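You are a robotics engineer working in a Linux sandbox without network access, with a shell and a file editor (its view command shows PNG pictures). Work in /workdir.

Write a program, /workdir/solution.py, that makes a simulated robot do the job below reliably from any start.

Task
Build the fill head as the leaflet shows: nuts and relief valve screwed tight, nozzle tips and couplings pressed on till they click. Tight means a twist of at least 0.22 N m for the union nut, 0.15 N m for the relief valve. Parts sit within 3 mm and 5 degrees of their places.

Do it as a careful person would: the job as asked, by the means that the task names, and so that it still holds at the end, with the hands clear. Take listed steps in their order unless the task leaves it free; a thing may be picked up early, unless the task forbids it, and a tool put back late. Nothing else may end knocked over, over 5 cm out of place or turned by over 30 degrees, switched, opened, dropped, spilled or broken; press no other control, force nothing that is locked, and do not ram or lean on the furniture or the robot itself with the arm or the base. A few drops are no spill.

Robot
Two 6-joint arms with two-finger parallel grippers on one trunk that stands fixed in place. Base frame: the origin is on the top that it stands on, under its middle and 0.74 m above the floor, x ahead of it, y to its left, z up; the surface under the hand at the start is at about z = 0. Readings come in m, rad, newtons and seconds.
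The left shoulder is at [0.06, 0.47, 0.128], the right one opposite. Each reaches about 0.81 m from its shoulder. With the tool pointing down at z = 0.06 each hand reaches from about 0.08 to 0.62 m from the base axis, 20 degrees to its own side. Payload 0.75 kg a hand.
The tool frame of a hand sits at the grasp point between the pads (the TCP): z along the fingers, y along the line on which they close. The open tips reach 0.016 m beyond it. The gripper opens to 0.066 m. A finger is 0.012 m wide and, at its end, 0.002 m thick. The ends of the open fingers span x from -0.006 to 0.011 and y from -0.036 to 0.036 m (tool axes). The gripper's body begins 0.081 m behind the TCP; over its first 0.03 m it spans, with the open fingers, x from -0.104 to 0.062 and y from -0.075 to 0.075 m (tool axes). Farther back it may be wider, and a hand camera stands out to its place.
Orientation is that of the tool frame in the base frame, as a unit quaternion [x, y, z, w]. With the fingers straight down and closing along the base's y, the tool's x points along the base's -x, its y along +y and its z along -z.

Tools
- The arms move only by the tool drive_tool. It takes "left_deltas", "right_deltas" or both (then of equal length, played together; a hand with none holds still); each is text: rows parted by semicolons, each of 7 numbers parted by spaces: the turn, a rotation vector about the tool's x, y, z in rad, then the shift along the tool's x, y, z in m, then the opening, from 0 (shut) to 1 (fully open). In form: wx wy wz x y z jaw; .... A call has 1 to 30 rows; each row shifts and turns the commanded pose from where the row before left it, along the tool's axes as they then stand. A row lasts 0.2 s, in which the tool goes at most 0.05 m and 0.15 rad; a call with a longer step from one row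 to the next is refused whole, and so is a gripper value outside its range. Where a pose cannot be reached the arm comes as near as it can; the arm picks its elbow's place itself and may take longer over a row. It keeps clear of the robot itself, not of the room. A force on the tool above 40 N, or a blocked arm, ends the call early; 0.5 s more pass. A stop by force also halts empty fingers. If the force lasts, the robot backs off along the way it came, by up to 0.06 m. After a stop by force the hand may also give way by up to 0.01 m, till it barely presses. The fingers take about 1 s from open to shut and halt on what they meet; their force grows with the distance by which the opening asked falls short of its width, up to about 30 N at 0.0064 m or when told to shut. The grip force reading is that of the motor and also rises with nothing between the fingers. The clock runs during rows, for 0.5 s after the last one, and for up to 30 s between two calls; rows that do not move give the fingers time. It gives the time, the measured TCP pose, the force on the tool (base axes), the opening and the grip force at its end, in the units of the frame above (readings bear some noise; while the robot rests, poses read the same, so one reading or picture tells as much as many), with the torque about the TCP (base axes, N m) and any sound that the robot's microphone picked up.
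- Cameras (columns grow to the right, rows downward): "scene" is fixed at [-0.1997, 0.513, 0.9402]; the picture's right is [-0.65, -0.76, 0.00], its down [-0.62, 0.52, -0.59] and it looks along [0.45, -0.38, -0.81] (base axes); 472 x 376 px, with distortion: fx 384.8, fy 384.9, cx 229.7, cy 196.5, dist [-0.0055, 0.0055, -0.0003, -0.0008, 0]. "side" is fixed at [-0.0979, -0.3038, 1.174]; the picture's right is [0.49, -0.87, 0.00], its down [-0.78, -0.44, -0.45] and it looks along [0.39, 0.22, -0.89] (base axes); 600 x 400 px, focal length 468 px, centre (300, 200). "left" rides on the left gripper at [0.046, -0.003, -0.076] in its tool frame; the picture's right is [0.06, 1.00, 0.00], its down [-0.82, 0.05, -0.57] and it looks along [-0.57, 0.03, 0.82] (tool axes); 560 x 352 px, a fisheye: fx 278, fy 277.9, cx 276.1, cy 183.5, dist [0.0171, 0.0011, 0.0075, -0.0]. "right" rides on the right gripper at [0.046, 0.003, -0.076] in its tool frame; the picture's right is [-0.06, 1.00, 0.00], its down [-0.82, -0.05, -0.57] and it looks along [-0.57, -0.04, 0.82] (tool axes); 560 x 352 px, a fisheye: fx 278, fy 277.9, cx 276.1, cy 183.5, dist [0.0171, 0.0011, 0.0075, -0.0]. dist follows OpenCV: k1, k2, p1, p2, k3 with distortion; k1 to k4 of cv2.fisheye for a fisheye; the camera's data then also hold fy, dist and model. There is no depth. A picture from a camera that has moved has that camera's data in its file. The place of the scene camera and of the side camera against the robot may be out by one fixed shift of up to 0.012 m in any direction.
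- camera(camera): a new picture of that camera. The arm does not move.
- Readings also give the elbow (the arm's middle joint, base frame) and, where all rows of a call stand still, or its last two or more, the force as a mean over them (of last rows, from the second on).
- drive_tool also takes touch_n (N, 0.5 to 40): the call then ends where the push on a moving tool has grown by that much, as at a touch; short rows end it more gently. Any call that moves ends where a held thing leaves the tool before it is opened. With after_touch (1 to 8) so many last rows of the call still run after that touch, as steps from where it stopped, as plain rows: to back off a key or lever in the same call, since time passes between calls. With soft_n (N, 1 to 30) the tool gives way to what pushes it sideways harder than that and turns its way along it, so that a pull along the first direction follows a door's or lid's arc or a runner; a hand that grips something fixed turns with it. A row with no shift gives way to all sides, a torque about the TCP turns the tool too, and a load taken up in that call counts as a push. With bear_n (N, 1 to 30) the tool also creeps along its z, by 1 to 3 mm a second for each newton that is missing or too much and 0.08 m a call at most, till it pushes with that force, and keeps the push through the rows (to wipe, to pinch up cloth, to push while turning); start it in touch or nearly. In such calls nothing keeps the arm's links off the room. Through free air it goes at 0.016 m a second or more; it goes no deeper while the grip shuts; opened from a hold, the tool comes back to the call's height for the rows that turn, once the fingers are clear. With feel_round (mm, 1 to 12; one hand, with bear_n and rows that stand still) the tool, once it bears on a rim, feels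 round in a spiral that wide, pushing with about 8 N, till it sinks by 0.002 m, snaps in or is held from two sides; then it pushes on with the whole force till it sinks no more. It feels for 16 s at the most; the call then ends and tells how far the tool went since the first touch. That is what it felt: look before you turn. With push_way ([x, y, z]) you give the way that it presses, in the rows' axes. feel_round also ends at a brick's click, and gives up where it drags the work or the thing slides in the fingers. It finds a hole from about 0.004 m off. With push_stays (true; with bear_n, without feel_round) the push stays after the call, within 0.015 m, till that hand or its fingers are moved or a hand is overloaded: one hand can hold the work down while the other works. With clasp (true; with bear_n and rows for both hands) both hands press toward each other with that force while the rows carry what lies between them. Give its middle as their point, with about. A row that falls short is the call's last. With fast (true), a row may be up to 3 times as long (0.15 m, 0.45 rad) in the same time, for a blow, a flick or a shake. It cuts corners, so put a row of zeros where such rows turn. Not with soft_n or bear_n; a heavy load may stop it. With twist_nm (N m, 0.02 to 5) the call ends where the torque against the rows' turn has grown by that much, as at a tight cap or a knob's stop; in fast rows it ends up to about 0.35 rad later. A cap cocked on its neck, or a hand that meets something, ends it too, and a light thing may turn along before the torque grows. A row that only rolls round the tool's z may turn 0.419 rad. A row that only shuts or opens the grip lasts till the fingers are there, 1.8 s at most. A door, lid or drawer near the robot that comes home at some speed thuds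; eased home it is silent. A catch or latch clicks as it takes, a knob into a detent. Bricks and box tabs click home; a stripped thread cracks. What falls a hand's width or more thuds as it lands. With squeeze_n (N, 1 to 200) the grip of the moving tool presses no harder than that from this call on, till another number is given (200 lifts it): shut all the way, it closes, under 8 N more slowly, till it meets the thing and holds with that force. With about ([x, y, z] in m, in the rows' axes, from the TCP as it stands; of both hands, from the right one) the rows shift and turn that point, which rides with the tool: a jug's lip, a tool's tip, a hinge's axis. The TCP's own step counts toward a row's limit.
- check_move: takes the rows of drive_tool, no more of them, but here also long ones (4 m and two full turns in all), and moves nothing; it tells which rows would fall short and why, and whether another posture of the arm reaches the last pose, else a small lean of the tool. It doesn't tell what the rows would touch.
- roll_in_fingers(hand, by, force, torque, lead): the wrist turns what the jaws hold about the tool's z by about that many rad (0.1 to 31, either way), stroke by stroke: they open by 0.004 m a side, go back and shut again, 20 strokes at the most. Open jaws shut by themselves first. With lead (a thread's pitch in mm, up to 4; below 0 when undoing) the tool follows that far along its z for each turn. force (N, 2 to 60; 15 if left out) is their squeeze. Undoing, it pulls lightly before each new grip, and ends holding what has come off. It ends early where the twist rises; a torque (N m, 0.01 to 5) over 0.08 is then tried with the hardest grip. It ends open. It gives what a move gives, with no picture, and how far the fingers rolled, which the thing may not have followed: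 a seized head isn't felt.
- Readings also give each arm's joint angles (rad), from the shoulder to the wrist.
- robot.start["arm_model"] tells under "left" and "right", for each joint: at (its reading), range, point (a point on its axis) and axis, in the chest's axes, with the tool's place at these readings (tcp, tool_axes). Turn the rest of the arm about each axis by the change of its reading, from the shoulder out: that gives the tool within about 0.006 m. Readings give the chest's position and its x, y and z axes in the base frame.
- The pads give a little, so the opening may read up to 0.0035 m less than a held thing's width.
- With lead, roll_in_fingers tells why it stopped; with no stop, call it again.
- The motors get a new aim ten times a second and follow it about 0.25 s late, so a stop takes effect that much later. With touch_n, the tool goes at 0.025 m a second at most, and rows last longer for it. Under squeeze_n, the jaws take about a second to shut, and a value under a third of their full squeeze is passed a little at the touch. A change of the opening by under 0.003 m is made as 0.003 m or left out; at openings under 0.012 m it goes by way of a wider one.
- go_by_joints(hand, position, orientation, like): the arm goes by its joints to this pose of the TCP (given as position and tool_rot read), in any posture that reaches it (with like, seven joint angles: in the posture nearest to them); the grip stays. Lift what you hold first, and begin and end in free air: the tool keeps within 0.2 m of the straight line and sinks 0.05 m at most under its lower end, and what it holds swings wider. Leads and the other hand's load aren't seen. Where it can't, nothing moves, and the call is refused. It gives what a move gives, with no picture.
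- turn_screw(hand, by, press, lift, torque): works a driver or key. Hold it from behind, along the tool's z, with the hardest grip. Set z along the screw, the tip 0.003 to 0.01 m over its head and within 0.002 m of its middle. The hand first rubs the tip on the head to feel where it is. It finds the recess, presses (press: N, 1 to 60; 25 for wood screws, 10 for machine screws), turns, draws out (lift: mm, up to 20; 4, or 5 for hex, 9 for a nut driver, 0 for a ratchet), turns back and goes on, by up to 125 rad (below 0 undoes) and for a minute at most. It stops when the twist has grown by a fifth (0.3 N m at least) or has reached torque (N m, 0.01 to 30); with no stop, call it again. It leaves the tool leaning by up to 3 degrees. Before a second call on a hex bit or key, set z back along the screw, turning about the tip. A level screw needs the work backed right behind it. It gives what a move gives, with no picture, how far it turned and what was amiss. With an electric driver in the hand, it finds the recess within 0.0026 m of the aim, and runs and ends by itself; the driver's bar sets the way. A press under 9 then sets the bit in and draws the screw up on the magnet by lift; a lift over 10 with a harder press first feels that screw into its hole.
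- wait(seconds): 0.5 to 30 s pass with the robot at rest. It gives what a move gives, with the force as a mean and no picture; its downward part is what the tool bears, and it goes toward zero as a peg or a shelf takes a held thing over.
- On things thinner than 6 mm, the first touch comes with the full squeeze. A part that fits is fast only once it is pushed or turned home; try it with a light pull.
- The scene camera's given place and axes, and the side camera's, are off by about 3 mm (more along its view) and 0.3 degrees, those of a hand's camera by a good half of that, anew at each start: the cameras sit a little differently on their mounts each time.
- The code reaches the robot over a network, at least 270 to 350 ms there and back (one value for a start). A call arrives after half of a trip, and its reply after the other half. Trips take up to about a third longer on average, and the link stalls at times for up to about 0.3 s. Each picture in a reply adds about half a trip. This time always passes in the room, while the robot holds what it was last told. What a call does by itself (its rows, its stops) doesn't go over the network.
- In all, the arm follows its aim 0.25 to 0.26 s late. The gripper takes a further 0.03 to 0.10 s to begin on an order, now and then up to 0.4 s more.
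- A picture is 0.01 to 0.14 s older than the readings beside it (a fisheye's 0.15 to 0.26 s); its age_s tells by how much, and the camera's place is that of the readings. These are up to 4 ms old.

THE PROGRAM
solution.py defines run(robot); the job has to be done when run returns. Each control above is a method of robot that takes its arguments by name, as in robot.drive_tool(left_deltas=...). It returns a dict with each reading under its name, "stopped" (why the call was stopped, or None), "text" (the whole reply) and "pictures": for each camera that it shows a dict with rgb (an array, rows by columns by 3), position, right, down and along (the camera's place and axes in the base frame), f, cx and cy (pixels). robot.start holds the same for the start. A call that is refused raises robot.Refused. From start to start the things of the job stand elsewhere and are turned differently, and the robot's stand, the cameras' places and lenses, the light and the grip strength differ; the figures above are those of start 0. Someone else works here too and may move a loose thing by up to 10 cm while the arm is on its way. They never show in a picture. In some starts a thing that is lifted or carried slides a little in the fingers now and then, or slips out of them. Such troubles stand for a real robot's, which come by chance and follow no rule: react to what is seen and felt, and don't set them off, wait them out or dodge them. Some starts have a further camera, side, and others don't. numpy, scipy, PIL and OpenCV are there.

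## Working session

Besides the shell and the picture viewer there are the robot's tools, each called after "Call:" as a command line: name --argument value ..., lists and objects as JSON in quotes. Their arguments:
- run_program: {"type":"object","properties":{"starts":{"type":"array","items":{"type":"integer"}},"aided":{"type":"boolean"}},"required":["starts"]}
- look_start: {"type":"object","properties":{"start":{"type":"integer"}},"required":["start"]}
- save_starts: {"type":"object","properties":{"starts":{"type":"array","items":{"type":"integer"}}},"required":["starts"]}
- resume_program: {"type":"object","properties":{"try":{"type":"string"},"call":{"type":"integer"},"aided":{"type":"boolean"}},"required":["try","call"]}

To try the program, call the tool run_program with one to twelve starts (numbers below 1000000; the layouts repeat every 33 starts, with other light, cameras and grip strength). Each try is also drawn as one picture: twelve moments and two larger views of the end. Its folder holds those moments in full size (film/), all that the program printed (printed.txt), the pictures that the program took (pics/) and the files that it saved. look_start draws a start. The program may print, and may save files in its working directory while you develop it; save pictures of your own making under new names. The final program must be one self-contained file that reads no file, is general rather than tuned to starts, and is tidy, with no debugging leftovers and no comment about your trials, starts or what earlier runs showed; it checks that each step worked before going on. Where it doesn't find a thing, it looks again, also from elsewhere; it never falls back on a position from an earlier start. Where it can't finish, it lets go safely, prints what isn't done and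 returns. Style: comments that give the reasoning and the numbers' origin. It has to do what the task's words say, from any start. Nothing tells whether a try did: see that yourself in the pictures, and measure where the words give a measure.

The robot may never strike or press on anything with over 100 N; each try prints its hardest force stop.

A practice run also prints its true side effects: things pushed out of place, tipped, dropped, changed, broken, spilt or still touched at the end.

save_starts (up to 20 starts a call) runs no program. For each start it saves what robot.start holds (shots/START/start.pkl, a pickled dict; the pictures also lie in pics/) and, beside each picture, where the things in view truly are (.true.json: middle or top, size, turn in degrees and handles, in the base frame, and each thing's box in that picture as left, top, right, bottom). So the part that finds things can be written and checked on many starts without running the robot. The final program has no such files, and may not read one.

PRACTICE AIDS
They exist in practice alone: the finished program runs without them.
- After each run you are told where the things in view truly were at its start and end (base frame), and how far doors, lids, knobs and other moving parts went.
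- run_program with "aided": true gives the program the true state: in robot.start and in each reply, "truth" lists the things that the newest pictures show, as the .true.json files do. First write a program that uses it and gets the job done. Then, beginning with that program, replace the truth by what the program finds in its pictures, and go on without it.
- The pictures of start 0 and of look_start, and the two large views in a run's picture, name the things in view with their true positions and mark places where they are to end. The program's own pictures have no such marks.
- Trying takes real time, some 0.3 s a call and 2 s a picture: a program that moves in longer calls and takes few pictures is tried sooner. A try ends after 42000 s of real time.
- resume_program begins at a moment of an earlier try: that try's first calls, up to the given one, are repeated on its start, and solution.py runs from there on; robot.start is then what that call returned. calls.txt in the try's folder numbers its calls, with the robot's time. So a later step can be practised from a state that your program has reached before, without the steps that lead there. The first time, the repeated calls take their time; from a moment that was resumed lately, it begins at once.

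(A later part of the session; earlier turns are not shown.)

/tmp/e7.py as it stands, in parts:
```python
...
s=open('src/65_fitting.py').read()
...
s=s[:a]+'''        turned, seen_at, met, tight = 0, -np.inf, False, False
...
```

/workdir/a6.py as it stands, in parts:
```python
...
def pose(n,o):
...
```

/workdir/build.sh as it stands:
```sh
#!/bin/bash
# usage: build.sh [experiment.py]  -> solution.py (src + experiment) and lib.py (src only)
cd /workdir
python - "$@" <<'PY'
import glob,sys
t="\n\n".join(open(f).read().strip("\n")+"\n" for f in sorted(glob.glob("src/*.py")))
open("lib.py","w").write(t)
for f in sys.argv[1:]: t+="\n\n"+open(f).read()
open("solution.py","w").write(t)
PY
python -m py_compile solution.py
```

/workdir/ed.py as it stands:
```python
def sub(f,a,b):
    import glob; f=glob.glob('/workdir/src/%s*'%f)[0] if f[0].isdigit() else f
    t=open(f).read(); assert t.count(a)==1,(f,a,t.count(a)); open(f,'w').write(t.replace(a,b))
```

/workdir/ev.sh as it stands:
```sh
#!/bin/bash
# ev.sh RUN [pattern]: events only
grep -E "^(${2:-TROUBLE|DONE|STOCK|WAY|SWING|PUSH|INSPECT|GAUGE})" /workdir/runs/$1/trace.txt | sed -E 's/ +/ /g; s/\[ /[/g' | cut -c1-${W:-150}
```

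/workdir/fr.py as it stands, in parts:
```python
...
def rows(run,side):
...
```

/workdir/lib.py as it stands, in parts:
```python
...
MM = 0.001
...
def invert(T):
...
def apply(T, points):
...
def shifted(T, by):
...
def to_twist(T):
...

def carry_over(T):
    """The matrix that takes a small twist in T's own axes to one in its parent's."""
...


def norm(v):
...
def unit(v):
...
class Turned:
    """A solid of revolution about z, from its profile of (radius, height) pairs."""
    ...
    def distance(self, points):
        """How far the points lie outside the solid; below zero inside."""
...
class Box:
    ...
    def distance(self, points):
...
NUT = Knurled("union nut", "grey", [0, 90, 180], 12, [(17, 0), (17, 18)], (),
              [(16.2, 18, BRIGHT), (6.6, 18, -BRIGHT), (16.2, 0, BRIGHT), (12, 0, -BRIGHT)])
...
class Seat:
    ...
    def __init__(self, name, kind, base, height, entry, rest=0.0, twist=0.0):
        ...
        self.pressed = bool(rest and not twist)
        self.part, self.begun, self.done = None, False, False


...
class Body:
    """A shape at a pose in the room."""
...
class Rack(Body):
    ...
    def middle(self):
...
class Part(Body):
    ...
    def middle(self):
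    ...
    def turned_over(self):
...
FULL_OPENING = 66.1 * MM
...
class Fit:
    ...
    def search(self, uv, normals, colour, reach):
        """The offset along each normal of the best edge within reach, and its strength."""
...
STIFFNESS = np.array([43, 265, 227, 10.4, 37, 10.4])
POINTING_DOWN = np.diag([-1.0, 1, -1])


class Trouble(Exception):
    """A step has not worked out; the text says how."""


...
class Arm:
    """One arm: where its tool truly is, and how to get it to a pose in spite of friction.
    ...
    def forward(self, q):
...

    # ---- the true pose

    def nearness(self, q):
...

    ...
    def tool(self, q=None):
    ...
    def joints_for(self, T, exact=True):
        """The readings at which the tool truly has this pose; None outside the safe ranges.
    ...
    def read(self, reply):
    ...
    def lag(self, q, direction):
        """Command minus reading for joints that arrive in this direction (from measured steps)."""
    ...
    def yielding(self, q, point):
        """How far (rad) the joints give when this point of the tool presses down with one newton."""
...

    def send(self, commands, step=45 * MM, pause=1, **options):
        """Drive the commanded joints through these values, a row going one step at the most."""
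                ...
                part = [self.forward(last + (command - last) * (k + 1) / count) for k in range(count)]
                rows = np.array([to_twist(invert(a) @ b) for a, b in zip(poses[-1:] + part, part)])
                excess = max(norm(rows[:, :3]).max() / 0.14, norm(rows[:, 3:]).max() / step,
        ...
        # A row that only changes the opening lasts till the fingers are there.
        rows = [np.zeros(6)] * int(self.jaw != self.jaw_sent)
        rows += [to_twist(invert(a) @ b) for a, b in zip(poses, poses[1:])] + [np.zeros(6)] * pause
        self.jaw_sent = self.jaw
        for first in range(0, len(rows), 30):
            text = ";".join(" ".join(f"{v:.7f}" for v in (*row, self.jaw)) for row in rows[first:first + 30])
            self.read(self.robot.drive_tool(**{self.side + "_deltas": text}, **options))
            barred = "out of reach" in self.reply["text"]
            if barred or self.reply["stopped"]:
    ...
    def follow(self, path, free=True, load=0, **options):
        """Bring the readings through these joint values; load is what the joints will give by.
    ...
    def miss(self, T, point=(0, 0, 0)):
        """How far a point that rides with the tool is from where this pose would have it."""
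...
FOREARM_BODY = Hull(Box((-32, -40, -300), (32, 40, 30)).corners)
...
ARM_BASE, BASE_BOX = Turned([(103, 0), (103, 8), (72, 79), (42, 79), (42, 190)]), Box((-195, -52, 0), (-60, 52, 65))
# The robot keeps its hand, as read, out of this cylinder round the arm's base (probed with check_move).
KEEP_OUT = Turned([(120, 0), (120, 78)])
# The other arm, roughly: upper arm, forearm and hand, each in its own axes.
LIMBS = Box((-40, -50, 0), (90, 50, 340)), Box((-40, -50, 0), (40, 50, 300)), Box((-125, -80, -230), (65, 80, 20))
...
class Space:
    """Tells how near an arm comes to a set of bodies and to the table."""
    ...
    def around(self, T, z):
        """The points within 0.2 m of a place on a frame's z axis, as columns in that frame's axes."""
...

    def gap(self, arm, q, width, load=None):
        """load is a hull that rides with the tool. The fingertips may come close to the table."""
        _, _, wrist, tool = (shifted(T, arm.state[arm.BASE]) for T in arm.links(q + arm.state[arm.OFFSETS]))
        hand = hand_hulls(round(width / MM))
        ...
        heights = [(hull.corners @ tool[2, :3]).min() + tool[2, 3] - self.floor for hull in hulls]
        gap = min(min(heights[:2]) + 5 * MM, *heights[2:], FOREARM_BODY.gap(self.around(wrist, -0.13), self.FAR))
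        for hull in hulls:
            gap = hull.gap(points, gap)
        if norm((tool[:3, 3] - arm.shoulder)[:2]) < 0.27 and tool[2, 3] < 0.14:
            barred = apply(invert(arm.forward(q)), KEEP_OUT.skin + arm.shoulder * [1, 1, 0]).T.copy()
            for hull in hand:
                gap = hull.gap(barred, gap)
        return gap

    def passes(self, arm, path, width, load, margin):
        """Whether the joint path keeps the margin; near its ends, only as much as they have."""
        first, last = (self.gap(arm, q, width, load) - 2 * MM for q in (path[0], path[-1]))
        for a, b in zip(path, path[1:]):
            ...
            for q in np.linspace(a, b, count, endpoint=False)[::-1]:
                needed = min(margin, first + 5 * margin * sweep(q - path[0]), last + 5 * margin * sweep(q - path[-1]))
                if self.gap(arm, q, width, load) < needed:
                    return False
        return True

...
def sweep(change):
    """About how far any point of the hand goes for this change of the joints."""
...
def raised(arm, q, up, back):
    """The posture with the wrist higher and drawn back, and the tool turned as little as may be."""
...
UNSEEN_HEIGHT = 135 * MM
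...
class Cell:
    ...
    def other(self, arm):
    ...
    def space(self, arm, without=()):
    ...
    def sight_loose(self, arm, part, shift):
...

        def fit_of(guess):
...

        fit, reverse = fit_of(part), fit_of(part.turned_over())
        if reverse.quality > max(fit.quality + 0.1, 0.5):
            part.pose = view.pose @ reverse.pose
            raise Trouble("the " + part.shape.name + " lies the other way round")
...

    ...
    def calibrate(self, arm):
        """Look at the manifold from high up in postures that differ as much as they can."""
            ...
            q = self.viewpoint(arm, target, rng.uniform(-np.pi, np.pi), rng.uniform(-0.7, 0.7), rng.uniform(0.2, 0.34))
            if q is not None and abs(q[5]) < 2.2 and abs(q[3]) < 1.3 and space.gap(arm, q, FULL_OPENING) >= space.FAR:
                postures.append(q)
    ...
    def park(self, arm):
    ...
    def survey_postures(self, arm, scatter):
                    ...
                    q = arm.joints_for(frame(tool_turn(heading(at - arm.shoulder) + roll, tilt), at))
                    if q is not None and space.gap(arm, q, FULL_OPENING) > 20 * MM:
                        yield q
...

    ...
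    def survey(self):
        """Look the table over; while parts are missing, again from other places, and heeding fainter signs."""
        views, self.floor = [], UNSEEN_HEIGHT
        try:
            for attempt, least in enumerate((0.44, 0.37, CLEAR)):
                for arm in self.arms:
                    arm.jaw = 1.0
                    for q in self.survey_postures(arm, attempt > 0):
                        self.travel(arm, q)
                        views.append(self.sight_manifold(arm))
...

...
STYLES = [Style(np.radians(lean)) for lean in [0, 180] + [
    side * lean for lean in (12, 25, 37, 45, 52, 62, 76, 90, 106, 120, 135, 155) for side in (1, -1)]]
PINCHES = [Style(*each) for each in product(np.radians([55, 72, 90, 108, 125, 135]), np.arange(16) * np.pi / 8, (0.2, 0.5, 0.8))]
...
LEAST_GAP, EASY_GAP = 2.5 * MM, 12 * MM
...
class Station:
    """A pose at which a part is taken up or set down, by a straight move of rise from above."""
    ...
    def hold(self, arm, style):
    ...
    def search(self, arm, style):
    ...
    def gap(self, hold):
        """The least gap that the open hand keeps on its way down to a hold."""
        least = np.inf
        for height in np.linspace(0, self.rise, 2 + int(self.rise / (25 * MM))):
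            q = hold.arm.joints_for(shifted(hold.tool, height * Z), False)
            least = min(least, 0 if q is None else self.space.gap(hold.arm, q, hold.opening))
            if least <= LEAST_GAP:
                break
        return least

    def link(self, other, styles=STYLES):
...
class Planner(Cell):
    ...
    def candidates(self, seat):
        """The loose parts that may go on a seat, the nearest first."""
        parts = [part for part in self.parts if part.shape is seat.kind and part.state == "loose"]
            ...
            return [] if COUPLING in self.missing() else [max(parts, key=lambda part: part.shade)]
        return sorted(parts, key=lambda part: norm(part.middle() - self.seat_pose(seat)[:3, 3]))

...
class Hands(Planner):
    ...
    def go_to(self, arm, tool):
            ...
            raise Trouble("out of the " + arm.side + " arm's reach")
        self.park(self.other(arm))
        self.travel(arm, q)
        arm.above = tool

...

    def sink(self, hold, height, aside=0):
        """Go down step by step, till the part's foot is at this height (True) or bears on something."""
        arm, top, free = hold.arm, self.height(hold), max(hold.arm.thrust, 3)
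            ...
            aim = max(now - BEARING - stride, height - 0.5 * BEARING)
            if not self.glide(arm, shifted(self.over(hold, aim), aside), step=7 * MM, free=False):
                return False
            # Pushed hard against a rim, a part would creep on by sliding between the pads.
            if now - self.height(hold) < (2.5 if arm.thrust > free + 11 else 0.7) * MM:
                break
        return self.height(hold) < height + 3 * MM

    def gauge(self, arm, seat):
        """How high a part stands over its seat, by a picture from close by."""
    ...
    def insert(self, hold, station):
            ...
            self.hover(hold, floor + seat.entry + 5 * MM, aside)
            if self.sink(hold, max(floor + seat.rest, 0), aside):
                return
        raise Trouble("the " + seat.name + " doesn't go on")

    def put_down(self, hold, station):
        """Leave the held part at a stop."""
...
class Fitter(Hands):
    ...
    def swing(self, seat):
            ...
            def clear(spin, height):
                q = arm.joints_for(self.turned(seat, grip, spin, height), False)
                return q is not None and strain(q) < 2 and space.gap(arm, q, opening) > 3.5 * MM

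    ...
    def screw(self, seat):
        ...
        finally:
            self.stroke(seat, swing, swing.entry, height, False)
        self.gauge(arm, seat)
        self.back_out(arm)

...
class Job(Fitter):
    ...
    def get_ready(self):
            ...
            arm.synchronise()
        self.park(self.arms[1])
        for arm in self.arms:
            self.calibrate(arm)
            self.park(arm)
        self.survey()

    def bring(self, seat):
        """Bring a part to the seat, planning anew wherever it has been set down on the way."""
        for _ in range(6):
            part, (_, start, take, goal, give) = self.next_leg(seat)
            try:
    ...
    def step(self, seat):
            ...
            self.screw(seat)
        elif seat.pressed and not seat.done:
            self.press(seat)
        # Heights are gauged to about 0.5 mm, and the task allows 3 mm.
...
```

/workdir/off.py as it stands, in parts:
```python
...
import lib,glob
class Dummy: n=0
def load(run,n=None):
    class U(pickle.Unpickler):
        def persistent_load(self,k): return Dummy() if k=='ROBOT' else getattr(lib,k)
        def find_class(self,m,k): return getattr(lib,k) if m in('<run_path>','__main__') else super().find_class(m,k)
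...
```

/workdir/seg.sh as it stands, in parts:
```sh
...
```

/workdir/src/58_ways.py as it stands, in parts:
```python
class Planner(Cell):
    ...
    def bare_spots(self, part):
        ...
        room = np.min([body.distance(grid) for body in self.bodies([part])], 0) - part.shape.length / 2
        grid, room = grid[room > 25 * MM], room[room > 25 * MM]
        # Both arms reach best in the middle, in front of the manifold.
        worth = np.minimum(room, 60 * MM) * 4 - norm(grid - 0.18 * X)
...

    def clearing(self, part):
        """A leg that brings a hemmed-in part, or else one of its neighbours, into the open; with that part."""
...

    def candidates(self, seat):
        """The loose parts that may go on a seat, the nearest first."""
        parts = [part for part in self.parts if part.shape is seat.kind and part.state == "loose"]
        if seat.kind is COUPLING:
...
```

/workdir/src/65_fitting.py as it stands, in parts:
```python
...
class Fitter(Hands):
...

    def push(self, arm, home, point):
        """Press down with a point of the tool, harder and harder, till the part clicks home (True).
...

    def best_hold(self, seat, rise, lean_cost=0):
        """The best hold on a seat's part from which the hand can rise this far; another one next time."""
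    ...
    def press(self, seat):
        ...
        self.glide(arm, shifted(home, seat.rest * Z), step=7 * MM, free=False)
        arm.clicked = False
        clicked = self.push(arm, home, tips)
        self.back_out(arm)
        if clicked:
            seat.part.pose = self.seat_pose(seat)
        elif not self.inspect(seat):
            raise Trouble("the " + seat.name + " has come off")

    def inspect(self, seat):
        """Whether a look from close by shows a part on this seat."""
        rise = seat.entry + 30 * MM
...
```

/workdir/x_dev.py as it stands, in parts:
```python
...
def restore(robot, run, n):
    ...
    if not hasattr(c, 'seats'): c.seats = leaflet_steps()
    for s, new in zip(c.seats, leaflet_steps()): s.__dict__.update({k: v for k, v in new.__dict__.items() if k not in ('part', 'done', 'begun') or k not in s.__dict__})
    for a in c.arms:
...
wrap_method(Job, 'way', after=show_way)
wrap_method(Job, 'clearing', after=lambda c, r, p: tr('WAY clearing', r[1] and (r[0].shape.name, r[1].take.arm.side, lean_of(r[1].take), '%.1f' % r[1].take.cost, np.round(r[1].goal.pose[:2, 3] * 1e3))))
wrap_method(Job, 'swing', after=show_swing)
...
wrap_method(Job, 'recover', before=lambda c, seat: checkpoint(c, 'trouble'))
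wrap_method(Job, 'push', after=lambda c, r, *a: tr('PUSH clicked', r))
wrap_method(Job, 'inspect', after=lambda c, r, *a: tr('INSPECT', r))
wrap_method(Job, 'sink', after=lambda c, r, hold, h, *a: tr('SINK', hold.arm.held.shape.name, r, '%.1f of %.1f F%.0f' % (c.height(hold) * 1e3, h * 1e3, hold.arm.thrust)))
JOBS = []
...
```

```bash
cd /workdir && W=170 ./seg.sh 043_start22 'DONE grey' 'stopped in row 9' m | grep -vE " M n|^ v[0-9]+ (refine|Rumm)" | awk 'NR<12{print;next}{a[NR]=$0}END{for(i=NR-42;i<=NR;i++)print a[i]}'; grep -B3 -A1 "stopped on the way" runs/043_start22/trace.txt | cut -c1-260
```

```text
DONE grey coupling on GAS 1340 2813s cpu 137 mem 338
=== checkpoint 1340 grey coupling on GAS
WAY black coupling on BEER [379. 17. 11.] NONE
WAY clearing None
TROUBLE there is no coupling that a hand can bring < next_leg bring step assemble run
STOCK 1415 2984s cpu 151 mem 338 views 291..326 missing [] rack 1 leaflet 2
WAY black coupling on BEER [380. 17. 11.] NONE
WAY clearing None
TROUBLE there is no coupling that a hand can bring < next_leg bring step assemble run
STOCK 1489 3152s cpu 163 mem 378 views 327..362 missing [] rack 1 leaflet 2
WAY black coupling on BEER [380. 17. 11.] NONE





































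WAY clearing ('coupling', 'right', '55/67/0.8', '8.5', array([172., 21.]))
 1490 3162s r [383 12 63] off [-4.2 -2.3 1.3] w60.0 g0 F [-13 -14 0] 
 v363 fit_of n78 sh0.57 q0.45 d [-0.7 0.8 0.9] ax [4.1 -0.2 -0.7]
 v363 fit_of n46 sh0.37 q0.34 d [3.9 1.1 1.1] ax [-2.6 -0.1 2.5]
TROUBLE out of the right arm's reach < glide take bring step assemble
TROUBLE stopped on the way: stopped in row 7 (right hand): the force on the tool passed its limit at 40 N (the readings are from after the stop); the commanded pose is no
    v380 sight_manifold n0 sh0.00 q0.00 d [0. 0. 0.] ax [0. 0. 0.]
  1528 3249s l [300 601 270] off [ 0.1  0.8 -0.2] w65.8 g0 F [-4 -4 -7] Mz 0.01 
  1529 3251s r [388 -10  83] off [0. 0. 0.] w66.1 g0 F [-14 -14  -2] Mz -0.10 stops so far: 1, the hardest at 40 N stopped in row 7 (right hand): the force on the tool passed its limit at 40 N (the readings are from after the stop); the commanded pose is now t
TROUBLE stopped on the way: stopped in row 7 (right hand): the force on the tool passed its limit at 40 N (the readings are from after the stop); the commanded pose is now the measured one < travel survey recover assemble run
=== checkpoint 1529 trouble
--
    v398 sight_manifold n0 sh0.00 q0.00 d [0. 0. 0.] ax [0. 0. 0.]
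  1566 3336s l [300 601 269] off [-0.5  0.8 -0.7] w65.8 g0 F [-4 -4 -5] Mz 0.01 stops so far: 1, the hardest at 40 N
  1567 3338s r [368 -54  94] off [0. 0. 0.] w66.1 g0 F [-7 -7  0] Mz 0.08 stops so far: 2, the hardest at 40 N stopped in row 9 (right hand): the force on the tool passed its limit at 40 N (the readings are from after the stop); the commanded pose is now the m
TROUBLE stopped on the way: stopped in row 9 (right hand): the force on the tool passed its limit at 40 N (the readings are from after the stop); the commanded pose is now the measured one < travel survey recover assemble run
=== checkpoint 1567 trouble
```

```bash
cd /workdir
cat > e1.py <<'E'
from ed import sub
sub('40','''POINTING_DOWN = np.diag([-1.0, 1, -1])
''','''POINTING_DOWN = np.diag([-1.0, 1, -1])
# The robot keeps a hand well away from its arm's base. Probed with check_move, that is as if each of these
# points of the tool (x, y, z, distance) had to keep its distance from the base's middle, give or take 20 mm.
BERTHS = np.array([(0, 33, -86, 167), (0, -33, -86, 167), (0, 36, -17, 138), (0, -36, -17, 138), (-105, 0, -143, 139)]) * MM
BERTH_DOUBT = 20 * MM
''')
sub('40','''    # ---- the true pose
''','''    def berth(self, q):
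        """About how much nearer to its base the robot would let the hand come."""
        return (norm(apply(self.forward(q), BERTHS[:, :3]) - [*self.shoulder[:2], 0.03]) - BERTHS[:, 3]).min()

    def allows(self, path):
        """Whether the robot would let the hand go along this path, and 4 mm nearer to the base too."""
        inward = unit((self.shoulder - self.forward(path[-1])[:3, 3]) * [1, 1, 0]) * 4 * MM
        poses = [self.forward(q) for q in np.linspace(self.command, raised(self, path[0], 0.12, 0), 9)]
        poses += [shifted(self.forward(q + self.lag(q, np.zeros(6))), inward) for q in path]
        return "robot's body" not in self.robot.check_move(**self.rows(steps(poses)))["text"]

    # ---- the true pose
''')
sub('40','''    def send(self, commands,''','''    def rows(self, twists):
        return {self.side + "_deltas": ";".join(" ".join(f"{v:.7f}" for v in (*twist, self.jaw)) for twist in twists)}

    def send(self, commands,''')
sub('40','''rows = np.array([to_twist(invert(a) @ b) for a, b in zip(poses[-1:] + part, part)])''','''rows = np.array(steps(poses[-1:] + part))''')
sub('40','''        rows = [np.zeros(6)] * int(self.jaw != self.jaw_sent)
        rows += [to_twist(invert(a) @ b) for a, b in zip(poses, poses[1:])] + [np.zeros(6)] * pause
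''','''        rows = [np.zeros(6)] * int(self.jaw != self.jaw_sent) + steps(poses) + [np.zeros(6)] * pause
''')
sub('40','''            text = ";".join(" ".join(f"{v:.7f}" for v in (*row, self.jaw)) for row in rows[first:first + 30])
            self.read(self.robot.drive_tool(**{self.side + "_deltas": text}, **options))
''','''            self.read(self.robot.drive_tool(**self.rows(rows[first:first + 30]), **options))
''')
sub('10','''def carry_over(T):''','''def steps(poses):
    """The twists that lead from each pose to the next."""
    return [to_twist(invert(a) @ b) for a, b in zip(poses, poses[1:])]


def carry_over(T):''')
sub('45','''# The robot keeps its hand, as read, out of this cylinder round the arm's base (probed with check_move).
KEEP_OUT = Turned([(120, 0), (120, 78)])
''','')
sub('45','''    def gap(self, arm, q, width, load=None):
        """load is a hull that rides with the tool. The fingertips may come close to the table."""
''','''    def gaps(self, arm, q, width, load=None):
        """The gaps to the bodies, to the table and to where the robot may bar the hand.

        load is a hull that rides with the tool. The fingertips may come close to the table.
        """
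''')
sub('45','''        gap = min(min(heights[:2]) + 5 * MM, *heights[2:], FOREARM_BODY.gap(self.around(wrist, -0.13), self.FAR))
        for hull in hulls:
            gap = hull.gap(points, gap)
        if norm((tool[:3, 3] - arm.shoulder)[:2]) < 0.27 and tool[2, 3] < 0.14:
            barred = apply(invert(arm.forward(q)), KEEP_OUT.skin + arm.shoulder * [1, 1, 0]).T.copy()
            for hull in hand:
                gap = hull.gap(barred, gap)
        return gap
''','''        gap = FOREARM_BODY.gap(self.around(wrist, -0.13), self.FAR)
        for hull in hulls:
            gap = hull.gap(points, gap)
        return np.array([gap, min(min(heights[:2]) + 5 * MM, *heights[2:]), arm.berth(q) - BERTH_DOUBT])
''')
sub('45','''        first, last = (self.gap(arm, q, width, load) - 2 * MM for q in (path[0], path[-1]))''','''        first, last = (self.gaps(arm, q, width, load) - 2 * MM for q in (path[0], path[-1]))''')
sub('45','''                needed = min(margin, first + 5 * margin * sweep(q - path[0]), last + 5 * margin * sweep(q - path[-1]))
                if self.gap(arm, q, width, load) < needed:
''','''                needed = np.minimum(first + 5 * margin * sweep(q - path[0]), last + 5 * margin * sweep(q - path[-1]))
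                if (self.gaps(arm, q, width, load) < np.minimum(needed, [margin, margin, margin / 4])).any():
''')
sub('50','space.gap(arm, q, FULL_OPENING) >= space.FAR','space.gaps(arm, q, FULL_OPENING).min() >= space.FAR')
sub('50','space.gap(arm, q, FULL_OPENING) > 20 * MM','space.gaps(arm, q, FULL_OPENING).min() > 20 * MM')
sub('65','space.gap(arm, q, opening) > 3.5 * MM','space.gaps(arm, q, opening).min() > 3.5 * MM')
sub('55','''        least = np.inf
        for height in np.linspace(0, self.rise, 2 + int(self.rise / (25 * MM))):
            q = hold.arm.joints_for(shifted(hold.tool, height * Z), False)
            least = min(least, 0 if q is None else self.space.gap(hold.arm, q, hold.opening))
            if least <= LEAST_GAP:
                break
        return least
''','''        arm, path, least = hold.arm, [], np.full(3, np.inf)
        for height in np.linspace(0, self.rise, 2 + int(self.rise / (25 * MM))):
            path.insert(0, arm.joints_for(shifted(hold.tool, height * Z), False))
            if path[0] is None:
                return 0
            least = np.minimum(least, self.space.gaps(arm, path[0], hold.opening))
            # Near the base the robot has to be asked; the less likely its consent, the tighter the hold counts.
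            gap = min(*least[:2], np.interp(least[2], [-1.5 * BERTH_DOUBT, 0], [LEAST_GAP, EASY_GAP]))
            if gap <= LEAST_GAP:
                return 0
        return gap if least[2] > 0 or arm.allows(path) else 0
''')
# flip check for nuts only
sub('50','''        fit, reverse = fit_of(part), fit_of(part.turned_over())
        if reverse.quality > max(fit.quality + 0.1, 0.5):
''','''        # Only from close by does a nut's wide hole tell its foot from its top for sure.
        fit = fit_of(part)
        if part.shape is NUT and (reverse := fit_of(part.turned_over())).quality > max(fit.quality + 0.1, 0.5):
''')
# the survey starts from parked arms
sub('50','''        views, self.floor = [], UNSEEN_HEIGHT
        try:''','''        for arm in self.arms:
            self.park(arm)
        views, self.floor = [], UNSEEN_HEIGHT
        try:''')
sub('70','''            self.calibrate(arm)
            self.park(arm)
''','''            self.park(self.other(arm))
            self.calibrate(arm)
''')
sub('70','''        self.park(self.arms[1])
''','')
E
PYTHONPATH=. python e1.py; grep -n "\.gap(" src/*.py; W=140 ./seg.sh 043_start17 'DONE nozzle tip 3' 'ZZZ' m | head -0; ./ev.sh 043_start17 'PUSH|DONE noz|GAUGE noz|TROUB|INSP'
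```

```text
src/45_space.py:46:        gap = FOREARM_BODY.gap(self.around(wrist, -0.13), self.FAR)
src/45_space.py:48:            gap = hull.gap(points, gap)
src/55_grasps.py:93:            gap = self.gap(option)
TROUBLE the union nut 1 isn't seen on its seat < gauge screw step assemble run
INSPECT True
PUSH clicked True
DONE nozzle tip 4 942 2227s cpu 132 mem 366
PUSH clicked True
DONE nozzle tip 3 998 2339s cpu 149 mem 366
TROUBLE the nozzle tip lies the other way round < sight_loose lay_down put_down bring step
PUSH clicked False
PUSH clicked False
GAUGE nozzle tip 2 [-0.2 -0.3 4.7] ax [3. 3.1]
INSPECT True
TROUBLE the nozzle tip 2 is stuck above its seat < step assemble run run <module>
GAUGE nozzle tip 2 [0.1 -0.1 3.9] ax [3.7 3. ]
INSPECT True
PUSH clicked True
DONE nozzle tip 2 1190 2736s cpu 187 mem 366
TROUBLE the nozzle tip lies the other way round < sight_loose lay_down put_down bring step
TROUBLE stopped on the way: stopped in row 7 (right hand): the force on the tool passed its limit at 49 N (the readings are from after the stop); the 
TROUBLE stopped on the way: stopped in row 3 (right hand): the force on the tool passed its limit at 50 N (the readings are from after the stop); the 
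TROUBLE stopped on the way: stopped in row 3 (right hand): the force on the tool passed its limit at 48 N (the readings are from after the stop); the 
TROUBLE stopped on the way: stopped in row 3 (right hand): the force on the tool passed its limit at 47 N (the readings are from after the stop); the 
PUSH clicked True
DONE nozzle tip 1 1474 3384s cpu 236 mem 455
PUSH clicked True
PUSH clicked True
```

```bash
cd /workdir && cat > pz.py <<'E'
# pz.py RUN...: the steps of each push (tool z, force, click)
import sys,re
for run in sys.argv[1:]:
    L=open('runs/%s/trace.txt'%run).read().split('\n'); buf=[]
    for i,l in enumerate(L):
        if l.startswith(('SINK','TROUBLE','DONE','INSPECT','    v')): buf=[]
        m=re.match(r'  (\d+) \d+s (\w) \[ *(-?\d+) +(-?\d+) +(-?\d+)\] off \[(.*?)\] w([\d.]+) g\d+ F \[ *(-?\d+) +(-?\d+) +(-?\d+)\](.*)',l)
        if m: buf.append('%s/%s%s%s'%(m[5],m[10],'*' if 'heard' in m[11] else '','!' if 'stopped in' in m[11] else '')); w=m[7]; n=m[1]
        if l.startswith('PUSH'):
            nm=next((x.split()[1:4] for x in L[i:] if x.startswith('DONE')),'?'); print(run[-3:],n,' '.join(nm)[:12],'w'+w,' '.join(buf[-16:]),l[13:]); buf=[]
E
python pz.py 043_start15 043_start17 043_start18 043_start21
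```

```text
t15 921 nozzle tip 4 w16.5 175/8 175/14 172/17 170/16* 170/6 True
t15 965 nozzle tip 3 w16.7 174/19 174/16 174/21 171/18 169/22* 169/10 True
t15 1000 nozzle tip 2 w16.5 177/-1 177/6 176/6 175/12 174/14 174/21 173/27 172/27 170/27 162/24* 162/4 True
t15 1042 nozzle tip 1 w16.7 175/8 174/16 174/17 171/18 167/26* 167/2 True
t15 1085 grey couplin w23.2 76/12 76/15 75/17 75/19 74/19 74/24 72/22 70/27* 70/1 True
t15 1127 black coupli w23.8 76/11 75/12 74/13 73/14 71/16* 70/2 True
t17 940 nozzle tip 4 w17.0 174/10 173/14 171/15* 171/2 True
t17 996 nozzle tip 3 w16.6 175/7 174/14 173/14 170/15 168/27* 168/14 True
t17 1136 nozzle tip 2 w15.5 177/-3 177/0 176/4 174/10 173/23 173/20 173/23 173/27 172/28 170/26 164/26 164/-12 False
t17 1160 nozzle tip 2 w11.8 199/5 197/6 199/5 191/6 188/6 188/18 187/19 187/10 186/20 186/17 186/14 186/24 186/30 185/34 185/6! 190/4! False
t17 1189 nozzle tip 2 w11.8 199/6 199/6 199/6 199/6 198/5 191/5 191/1 187/2 186/7 184/19 182/13* 187/2! True
t17 1472 nozzle tip 1 w16.3 173/14 173/18 169/15* 169/14 True
t17 1534 grey couplin w23.3 75/10 75/14 74/15 74/18 74/21 73/22 70/22 68/28* 68/6 True
t17 1597 black coupli w23.3 74/10 74/12 73/15 73/18 72/21 68/23* 68/3 True
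t18 1047 nozzle tip 4 w16.8 177/6 175/18 175/19 173/19 170/24* 170/-2 True
t18 1078 nozzle tip 3 w15.6 176/5 175/12 174/21 174/25 173/26 173/24 170/24 160/23* 158/14 True
t18 1129 nozzle tip 2 w15.6 176/2 176/7 175/8 173/13 172/21 172/24 171/20 171/24 169/26 158/27* 158/0 True
t18 1173 nozzle tip 1 w16.8 174/8 173/10 172/13 169/18 167/21* 167/3 True
t18 1234 grey couplin w24.0 74/15 74/17 73/18 71/16 69/21* 69/5 True
t18 1605 black coupli w24.0 74/8 74/14 73/17 73/18 73/21 71/20 69/25* 69/4 True
t21 962 nozzle tip 4 w16.8 174/15 173/18 172/18 169/21* 169/2 True
t21 1005 nozzle tip 3 w16.8 175/14 172/16 170/22* 170/0 True
t21 1052 nozzle tip 2 w16.8 177/-2 177/5 176/6 174/12 170/9* 170/9 True
t21 1204 nozzle tip 1 w16.4 176/4 175/10 174/15 170/19* 170/14 True
t21 1284 grey couplin w23.4 75/10 74/13 74/19 73/19 71/18 69/22* 69/4 True
t21 1369 black coupli w23.8 76/8 75/12 75/14 74/20 74/20 70/20* 69/6 True
```

```bash
cd /workdir && cat > e2.py <<'E'
from ed import sub
sub('25','''        self.part, self.begun, self.done = None, False, False
''','''        self.part, self.begun, self.clicked, self.done = None, False, False, False
''')
t=open('src/65_fitting.py').read()
a=t.index('    def push(self'); b=t.index('    def best_hold')
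t=t[:a]+'''    def push(self, arm, seat, home, point):
        """Press down with a point of the tool, harder and harder, till the part has clicked and is home.

        home is the tool's pose with the part seated. The joints are sent ahead by what they will
        give, so the push stays straight; it ends at the robot's own stop of 40 N.
        """
        enough = 30 if seat.clicked else 42
        for force in range(6, 43, 3):
            height = -arm.miss(home, point)[2]
            q = arm.joints_for(shifted(home, (height - 1 * MM) * Z))
            if arm.clicked:     # the click comes up to 3 mm short of home
                enough = min(enough, max(force + 3, 24))
            if force > enough or q is None or height < -3 * MM:
                break
            # A joint's friction acts against the load while the part sticks, and against the way down once it moves.
            give, down = arm.yielding(q, point), arm.joints_for(shifted(home, (height - 2 * MM) * Z))
            arm.aim, arm.direction = q, (np.sign(give) + np.sign(give if down is None else down - q)) / 2
            if not arm.follow([q], free=False, load=force * give):
                break
        seat.clicked |= arm.clicked
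        self.glide(arm, shifted(home, -arm.miss(home, point)[2] * Z), free=False)

'''+t[b:]
open('src/65_fitting.py','w').write(t)
sub('65','''        clicked = self.push(arm, home, tips)
        self.back_out(arm)
        if clicked:
            seat.part.pose = self.seat_pose(seat)
        elif not self.inspect(seat):
''','''        self.push(arm, seat, home, tips)
        self.back_out(arm)
        if seat.clicked:
            seat.part.pose = self.seat_pose(seat)
        if not self.inspect(seat):
''')
sub('70','''        arm.clicked = False
        self.insert(hold, station)
        seat.done = seat.pressed and self.push(arm, self.over(hold, 0), arm.grip[:3, 3])
        seat.part = self.let_go(hold, "fitted")
        if seat.pressed:
            seat.part.pose = self.seat_pose(seat, seat.rest * (not seat.done))
        else:
            self.gauge(arm, seat)
        self.back_out(arm)
''','''        arm.clicked = seat.clicked = False
        self.insert(hold, station)
        if seat.pressed:
            self.push(arm, seat, self.over(hold, 0), arm.grip[:3, 3])
        seat.part = self.let_go(hold, "fitted")
        if seat.pressed:    # the pads may have slid down the part, and would hide it
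            seat.part.pose = self.seat_pose(seat, seat.rest * (not seat.clicked))
            self.glide(arm, self.over(hold, 10 * MM))
        self.gauge(arm, seat)
        self.back_out(arm)
''')
sub('70','''        elif seat.pressed and not seat.done:
''','''        elif seat.pressed and (not seat.clicked or self.seat_height(seat) > 1.5 * MM):
''')
sub('70','for _ in range(6):\n            part, (_','for _ in range(8):\n            part, (_')
t=open('src/58_ways.py').read()
a=t.index('    def clearing(self'); b=t.index('    def candidates')
t=t[:a]+'''    def to_come(self, kind):
        """What is yet to be fitted before the last part of this kind is needed."""
        last = max(k for k, seat in enumerate(self.seats) if seat.kind is kind)
        return [Body(seat.kind, self.seat_pose(seat)) for seat in self.seats[:last] if not seat.part]

    def cornered(self, part):
        """Whether a part lies so near the manifold that the fill head, as it grows, will cut it off."""
        coming = self.to_come(part.shape)
        if all(body.distance(part.middle()[None])[0] > 0.15 for body in coming):
            return False
        later = Station(self, Space(self.bodies(self.loose()) + coming), part.shape, part.pose, self.RISE)
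        return not any(later.gap(hold) > 2 * LEAST_GAP for how in product(self.arms, STYLES) if (hold := later.hold(*how)))

    def removal(self, part, crowded):
        """A leg that brings a part into the open, away from a crowded place; None if there is none."""
        kind, bodies = part.shape, self.bodies([part])
        start = Station(self, Space(bodies), kind, part.pose, self.RISE)
        # What stands on its head is laid on its side; no hand can turn it further in one go.
        stops = self.stops(part, Space(bodies + self.to_come(kind)), [np.pi / 2] if part.pose[2, 2] < -0.9 else kind.rests[:2])
        legs = (start.link(stop, STYLES + PINCHES) for stop in stops if not stop.seat and norm(stop.pose[:3, 3] - crowded) > 0.1)
        return min(islice(filter(None, legs), 4), key=lambda leg: leg.cost, default=None)

    def next_leg(self, seat):
        """The part to take up next for this seat, and where to bring it."""
        for part in self.loose():
            if part.shape is not seat.kind and self.cornered(part) and (leg := self.removal(part, part.middle())):
                return part, leg
        for part in self.candidates(seat):
            if way := self.way(part, seat):
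                return part, way[0]
        # With no way for it, a part, or else one of its neighbours, is first brought into the open.
        for blocked in (part.middle() for part in self.candidates(seat)):
            for part in sorted(self.loose(), key=lambda part: norm(part.middle() - blocked)):
                if norm(part.middle() - blocked) < 0.1 and (leg := self.removal(part, blocked)):
                    return part, leg
        raise Trouble("there is no " + seat.kind.name + " that a hand can bring")

    def loose(self):
        return [part for part in self.parts if part.state == "loose"]

'''+t[b:]
open('src/58_ways.py','w').write(t)
sub('58','parts = [part for part in self.parts if part.shape is seat.kind and part.state == "loose"]','parts = [part for part in self.loose() if part.shape is seat.kind]')
sub('58','''        grid, room = grid[room > 25 * MM], room[room > 25 * MM]
''','''        free = (room > 25 * MM) & (np.min([norm(grid - arm.shoulder) for arm in self.arms], 0) > 0.27)
        grid, room = grid[free], room[free]
''')
sub('x_dev.py','''wrap_method(Job, 'clearing', after=lambda c, r, p: tr('WAY clearing', r[1] and (r[0].shape.name, r[1].take.arm.side, lean_of(r[1].take), '%.1f' % r[1].take.cost, np.round(r[1].goal.pose[:2, 3] * 1e3))))''',
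'''wrap_method(Job, 'removal', after=lambda c, r, p, at: tr('WAY removal', p.shape.name, np.round(p.middle() * 1e3), r and (r.take.arm.side, lean_of(r.take), '%.1f' % r.take.cost, np.round(r.goal.pose[:2, 3] * 1e3))))
wrap_method(Arm, 'allows', after=lambda a, r, path: tr('    ask', r, '%.0f' % (min(map(a.berth, path)) * 1e3)))''')
sub('x_dev.py',"tr('PUSH clicked', r))","tr('PUSH clicked', a[1].clicked))")
sub('x_dev.py',"if k not in ('part', 'done', 'begun')","if k not in ('part', 'done', 'begun', 'clicked')")
sub('off.py','class Dummy: n=0','''class Dummy: n=0
ASKS=[]
def _allows(self,path): ASKS.append(1); return min(map(self.berth,path))>0.004
Arm.allows=_allows''')
E
PYTHONPATH=. python e2.py && ./build.sh && cat > t37.py <<'E'
from off import *
def dry2(c):
    for seat in c.seats:
        if seat.done: continue
        t=time.time(); note=''; n=len(ASKS)
        for k in range(8):
            try: p,leg=c.next_leg(seat)
            except Trouble as e: note+=' FAIL'; break
            note+=' %s%s r%.0f %s(%.1f+%.1f b%.0f)'%('' if p.shape is seat.kind else 'MOVE '+p.shape.name,np.round(p.middle()[:2]*1e3),min(norm((p.middle()-a.shoulder)[:2]) for a in c.arms)*1e3,leg.take.arm.side[0]+lean_of(leg.take),leg.take.cost,leg.give.cost,min(99,leg.take.arm.berth(leg.take.arm.joints_for(leg.take.tool,False))*1e3))
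            p.pose=leg.goal.pose
            if leg.goal.seat is seat: p.pose,p.state,seat.part=c.seat_pose(seat),'fitted',p; break
        if 'FAIL' in note or 'MOVE' in note or len(ASKS)>n or k>1: print('  ',seat.name,note,'asks',len(ASKS)-n,'%.0fs'%(time.time()-t))
        if 'FAIL' in note: break
if __name__=='__main__':
  for r in sys.argv[1:]:
    print(r); dry2(load(r,'survey'))
E
(python t37.py 043_start{15,16,17,18} > v/a.txt &  python t37.py 043_start{19,20,21,22} > v/b.txt; wait); cat v/a.txt v/b.txt
```

```text
043_start15
   union nut 2  [ 55. 281.] r189 l-37(1.8+2.4 b24) asks 66 0s
   can bell 2  [  94. -304.] r169 r0(0.0+0.0 b30) asks 46 0s
   nozzle tip 4  [ 299. -299.] r293 r90(1.0+1.0 b99) [ 343. -342.] r310 r-52(3.5+2.5 b20) [ 138. -176.] r305 r37(2.9+1.9 b99) [ 140. -180.] r301 r0(0.7+1.0 b99) asks 5 8s
   nozzle tip 3  [140. -40.] r437 r90(1.0+1.0 b99) [ 100. -100.] r372 r0(0.7+1.0 b99) asks 1 4s
043_start16
   relief valve  MOVE nozzle tip[ 363. -263.] r367 r106(2.5+1.6 b99) [ 536. -415.] r480 r-62(2.4+1.6 b99) asks 0 1s
   nozzle tip 4  [180.   0.] r485 l-90(1.0+1.0 b99) [180.   0.] r485 r37(4.9+1.9 b99) [ 140. -160.] r320 r0(0.7+1.0 b99) asks 67 7s
   nozzle tip 3  [ 432. -497.] r373 r90(0.9+1.0 b99) [180.   0.] r485 r37(4.9+1.9 b99) [ 140. -160.] r320 r0(0.7+1.0 b99) asks 40 6s
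   nozzle tip 2  [ 294. -529.] r242 r-52(2.2+2.5 b95) [ 100. -100.] r372 r0(0.7+1.3 b99) asks 31 3s
   nozzle tip 1  [ 181. -338.] r179 r90/90/0.5(0.8+1.0 b30) [180.   0.] r485 l-52(2.6+2.5 b99) [100. 100.] r372 l-12(1.1+1.2 b99) asks 217 4s
   grey coupling on GAS  [ 295. -395.] r247 r90(0.1+0.2 b99) [160. -60.] r422 r37(4.6+1.8 b99) [ 180. -160.] r333 r0(0.5+2.3 b99) asks 1 7s
   black coupling on BEER  [ 229. -279.] r255 r-90(1.6+0.2 b72) [160. -60.] r422 l37(4.9+1.8 b99) [180. 160.] r332 l0(0.5+2.3 b99) asks 10 11s
043_start17
   relief valve  MOVE nozzle tip[ 216. -232.] r284 r90/90/0.5(1.1+1.4 b99) [ 242. -388.] r199 r-62(1.3+1.6 b58) asks 11 1s
   union nut 2  [118. 287.] r192 l-25(1.6+1.5 b29) asks 62 0s
   union nut 1  [246. 430.] r190 l-25(1.4+1.2 b25) asks 55 1s
   can bell 2  [  94. -279.] r194 r0(0.0+0.2 b52) asks 8 0s
   nozzle tip 4  [ 439. -167.] r485 r90(1.2+1.0 b99) [120. -60.] r414 r37(3.4+1.8 b99) [ 120. -220.] r257 r0(0.7+1.0 b99) asks 21 7s
   nozzle tip 3  [120.  80.] r395 l-52(2.5+2.6 b99) [380. -60.] r520 r0(0.7+1.0 b99) asks 4 4s
   grey coupling on GAS  [ 317. -529.] r263 r-106(0.2+0.5 b88) [120.  80.] r395 l37(4.4+1.8 b99) [120.  80.] r395 r-12(0.9+2.1 b99) asks 18 10s
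   black coupling on BEER  [ 365. -169.] r429 r-90(0.2+0.7 b99) [120.  80.] r395 l37(4.4+1.8 b99) [120. 160.] r316 l0(0.5+2.3 b99) asks 23 11s
043_start18
   relief valve  MOVE nozzle tip[391. -41.] r541 r90/270/0.5(1.3+1.0 b99) [ 432. -131.] r502 r-90(0.1+0.0 b99) [140. -80.] r398 r-52(1.1+1.4 b99) asks 0 2s
   can bell 2  [  82. -289.] r182 r25(0.6+2.9 b61) asks 18 0s
   nozzle tip 4  [180.   0.] r485 r-90(1.1+1.0 b99) [140. -40.] r437 r-52(2.9+2.5 b99) [ 378. -280.] r370 r37(3.0+1.9 b99) [ 100. -100.] r372 r0(0.7+1.0 b99) asks 7 10s
   nozzle tip 1  [ 210. -457.] r150 r-52(2.1+2.6 b13) [100. 100.] r372 l0(0.7+1.0 b99) asks 6 2s
   grey coupling on GAS  [ 226. -408.] r177 r-90(0.9+0.2 b11) [160. -60.] r422 l37(4.7+1.9 b99) [100.  60.] r412 r0(0.5+2.3 b99) asks 14 10s
   black coupling on BEER  [ 275. -225.] r326 r90(0.5+0.2 b99) [160.   0.] r480 r37(4.6+1.9 b99) [160. -60.] r422 l0(0.6+2.3 b99) asks 5 10s
043_start19
   relief valve  [  78. -244.] r227 r-62(1.2+1.6 b27) asks 1 0s
   union nut 1  [120. 359.] r126 l37(1.4+2.4 b11) asks 15 0s
   can bell 3  [ 230. -418.] r177 r0(0.1+0.0 b37) asks 49 0s
   can bell 2  [ 360. -445.] r301 r0(0.1+0.0 b99) asks 1 0s
   nozzle tip 2  [ 230. -521.] r177 r90(1.0+1.0 b30) [180. -20.] r466 r37(3.9+1.9 b99) [ 140. -140.] r340 r0(0.7+1.4 b99) asks 10 8s
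   black coupling on BEER  [187.  76.] r414 l-90(0.5+0.2 b99) [140. -40.] r437 r37(3.3+1.8 b99) [ 160. -100.] r383 r0(0.5+2.3 b99) asks 5 10s
043_start20
   union nut 1  [147. 290.] r200 l-25(1.4+1.2 b19) asks 55 1s
   can bell 2  [ 158. -225.] r264 r0(0.0+0.0 b99) asks 2 0s
   nozzle tip 4  [ 250. -329.] r237 r-90(0.9+1.0 b76) [ 278. -393.] r231 r37(3.2+1.9 b67) [ 140. -180.] r301 r0(0.7+1.0 b99) asks 4 6s
   nozzle tip 2  [ 501. -548.] r448 r37(2.8+1.9 b99) [ 140. -160.] r320 r0(0.7+1.3 b99) asks 12 3s
   nozzle tip 1  [ 176. -362.] r158 r108/270/0.5(1.6+1.8 b22) [180.   0.] r485 r-90(1.1+1.0 b99) [140. -40.] r438 r-52(2.7+2.5 b99) [ 100. -100.] r372 l-12(1.2+1.2 b99) asks 120 9s
043_start21
   relief valve  MOVE coupling[ 254. -248.] r295 r72/270/0.5(2.2+1.6 b92) [ 401. -253.] r404 r-62(1.2+1.5 b99) asks 0 1s
   union nut 2  [184. 361.] r166 l37(1.4+3.0 b41) asks 59 0s
   can bell 1  [ 221. -460.] r162 r12(0.3+1.6 b30) asks 48 0s
   nozzle tip 1  [ 164. -367.] r147 r108/270/0.5(1.6+1.9 b17) [180.   0.] r485 r-90(1.1+1.0 b99) [180.   0.] r485 l37(3.9+1.9 b99) [220. 160.] r349 l-12(1.2+1.2 b99) asks 56 10s
   black coupling on BEER  [ 505. -223.] r509 r-90(0.2+0.2 b99) [140. -40.] r437 l37(3.3+1.8 b99) [100. 140.] r332 l0(0.5+2.3 b99) asks 10 10s
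043_start22
   relief valve  MOVE coupling[380.  17.] r555 l135/315/0.2(8.5+5.8 b99) [ 151. -111.] r370 r-62(1.0+1.7 b99) asks 0 1s
   union nut 1  [268. 469.] r208 l-25(1.4+1.2 b40) asks 34 0s
   can bell 2  [ 114. -319.] r160 r25(0.6+2.9 b39) asks 41 0s
   nozzle tip 4  [ 434. -100.] r526 r-90(1.1+1.0 b99) [ 378. -225.] r402 r37(2.8+1.9 b99) [ 332. -277.] r333 r-90(1.0+1.0 b99) [200. -20.] r471 l37(4.0+2.0 b99) [180.  40.] r447 r0(0.7+1.0 b99) asks 36 17s
   nozzle tip 1  [ 316. -438.] r258 r-52(2.7+2.6 b24) [120.  20.] r454 l0(0.8+1.0 b99) asks 1 3s
```

```bash
cd /workdir && W=120 ./seg.sh 043_start22 'DONE relief' 'TROUBLE the fill' | tail -42; W=120 ./seg.sh 043_start17 'SWING.*' 'TROUBLE the union' | tail -8;  grep -B4 "isn't seen on its" runs/043_start17/trace.txt | cut -c1-150
```

```text
DONE relief valve 239 589s cpu 39 mem 275
=== checkpoint 239 relief valve
WAY fill tube 4 [321. 261. 65.] l-25(0.7+0.9)
 v98 fit_of n93 sh0.86 q0.72 d [2.2 0.3 -0. ] ax [-0.5 -0. -0. ]
 v98 fit_of n57 sh0.54 q0.52 d [1.8 0.3 -0. ] ax [-0.5 0. 0. ]
 v99 held n122 q0.71/0.71 pad [0. 0.5 -0.7] lean 0.0 
 v100 held n118 q0.67/0.67 
SINK fill tube False 10.0 of 0.0 F4
 v101 held n120 q0.66/0.66 
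 v102 held n121 q0.70/0.71 
SINK fill tube False 10.5 of 0.0 F4
 v103 held n120 q0.66/0.66 
SINK fill tube False 10.2 of 0.0 F5
 v104 held n121 q0.61/0.66 
 v105 held n117 q0.62/0.68 
SINK fill tube False 10.0 of 0.0 F1
 v106 held n110 q0.61/0.63 
SINK fill tube False 3.5 of 0.0 F4
 v107 held n89 q0.52/0.66 
SINK fill tube False 14.0 of 0.0 F6
 v108 held n95 q0.51/0.67 pad [1.2 -0. 3. ] lean -0.7 SLID
SINK fill tube False 8.6 of 0.0 F3
TROUBLE the fill tube 4 doesn't go on < insert fit bring step assemble
 v178 gauge n38 sh0.79 q0.76 d [-0.8 -0.5 -1.1] ax [-0.2 0.1 -0. ]
GAUGE union nut 1 [-0.8 -0.5 0.8] ax [-0.2 0.1]
 772 1893s l [278 76 72] off [0. 0. 0.] w33.3 g33 F [1 -2 -7] stopped in row 12 (left hand): the torque grew by the amou
 v179 gauge n38 sh0.79 q0.78 d [-0.6 -0.5 -0.5] ax [-0.4 0.1 -0. ]
GAUGE union nut 1 [-0.6 -0.5 0.3] ax [-0.4 0.1]
 775 1899s l [278 74 71] off [0. 0. 0.] w33.3 g33 F [-1 7 -5] stopped in row 4 (left hand): the torque grew by the amoun
 v180 gauge n17 sh0.40 q0.33 d [-0.1 0.4 0. ] ax [-0.2 1.6 -0. ]
TROUBLE the union nut 1 isn't seen on its seat < gauge screw step assemble run
  775 1899s l [278  74  71] off [0. 0. 0.] w33.3 g33 F [-1  7 -5] Mz -0.39 stopped in row 4 (left hand): the torque grew by the amount asked; the comm
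  776 1904s l [282  77  70] off [ 1.6  0.2 -0.4] w42.2 g0 F [-7  6  0] Mz 0.06 
    v180 sight_manifold n83 sh0.89 q0.84 d [-2.2 -0.3 -0.6] ax [ 0.1 -0.  -0. ]
    v180 gauge n17 sh0.40 q0.33 d [-0.1  0.4  0. ] ax [-0.2  1.6 -0. ]
TROUBLE the union nut 1 isn't seen on its seat < gauge screw step assemble run
```

```bash
cd /workdir && cat > sz.py <<'E'
# sz.py RUN...: insert attempts per seat
import sys,re
for run in sys.argv[1:]:
    out=[];cur=[];way=''
    for l in open('runs/%s/trace.txt'%run):
        if l.startswith('WAY'): way=l.split(']')[-1].split('(')[0].strip()
        if l.startswith('SINK') and 'of -1.0' not in l: cur.append(re.search(r'(-?[\d.]+) of',l)[1])
        if l.startswith('DONE'):
            if len(cur)>1: out.append('%s %s:%s'%(''.join(l.split()[2:4])[:8],way,','.join(cur)))
            cur=[]
    print(run[-3:],' | '.join(out))
E
python sz.py 043_start{15,16,17,18,19,20,21,22} 039_start{3,4,5,6,7,8}; grep -h " gauge n" runs/043*/trace.txt | awk '{print substr($4,3)}' | sort | uniq -c | head -12 | tr '\n' ' '
```

```text
t15 
t16 
t17 valve268 r-62:4.6,-0.9
t18 valve267 r-62:4.5,4.6,-0.9
t19 
t20 tube4 l-52:9.1,-0.1 | bell1 r-12:81.1,0.8
t21 bell2 r0:81.2,0.7 | coupling l0:14.3,7.1
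t22 tube4 r-12:10.0,10.5,10.2,10.0,3.5,14.0,8.6,0.2,0.8
rt3 
rt4 bell2 l0:81.8,0.5 | tip4 r0:12.2,10.7,11.2,9.3
rt5 tube4 l-25:9.8,9.9,9.2,9.3,9.3,9.9,0.1 | bell4 r0:79.4,79.6,1.4 | bell3 r-12:81.7,82.0,0.9 | bell2 r25:81.8,90.6,81.5,82.0,90.6,1.0 | coupling r0:14.9,16.8,7.1
rt6 nut1 r-37:97.9,87.7,90.2,1.8 | coupling r0:18.2,20.3,17.6,18.5,18.0,8.7
rt7 bell3 r-12:82.1,81.5,79.9,82.3,1.2 | bell2 r25:82.0,80.8,0.8 | tip2 r-25:10.6,9.3 | coupling r-12:15.2,15.4,14.2,16.2,16.5,15.2,15.9,13.3,6.9
rt8 tube4 l-25:10.4,1.5 | nut2 l37:3.4,0.1
      1 0.40       1 0.44       1 0.46       1 0.48       1 0.50       1 0.52       2 0.54       2 0.55       3 0.56       1 0.57       1 0.58       2 0.59 
```

```bash
cd /workdir && cat > e3.py <<'E'
from ed import sub
sub('60','''    def sink(self, hold, height, aside=0):
        """Go down step by step, till the part's foot is at this height (True) or bears on something."""''','''    def sink(self, hold, height, aside=0):
        """Go down step by step, till the part's foot is at this height or bears on something."""''')
sub('60','''free=False):
                return False
''','''free=False):
                break
''')
sub('60','''                break
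        return self.height(hold) < height + 3 * MM
''','''                break
''')
sub('60','''            if self.sink(hold, max(floor + seat.rest, 0), aside):
                return
''','''            self.sink(hold, max(floor + seat.rest, 0), aside)
            # It is on if it has come down nearer to where it rests than to where it enters.
            if self.height(hold) < floor + seat.rest + np.clip((seat.entry - seat.rest) / 2, 3 * MM, 5 * MM):
                return
''')
sub('65','''            self.stroke(seat, swing, swing.entry, height, False)
        self.gauge(arm, seat)
''','''            self.stroke(seat, swing, swing.entry, height, False)
''')
sub('58','''        """The loose parts that may go on a seat, the nearest first."""''','''        """The loose parts that may go on a seat: upright ones first, then the nearest."""''')
sub('58','''key=lambda part: norm(part.middle() - self.seat_pose(seat)[:3, 3]))''','''key=lambda part: (part.pose[2, 2] < 0.99, norm(part.middle() - self.seat_pose(seat)[:3, 3])))''')
sub('x_dev.py',"hold.arm.held.shape.name, r, '%.1f","hold.arm.held.shape.name, '%.1f")
E
PYTHONPATH=. python e3.py && ./build.sh x_dev.py && rm -rf runs/*/pics runs/03[0-9]*/views runs/042*/views; df -h /workdir | tail -1
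```

```text
/dev/vda        252G  3.1G   79G   4% /
```

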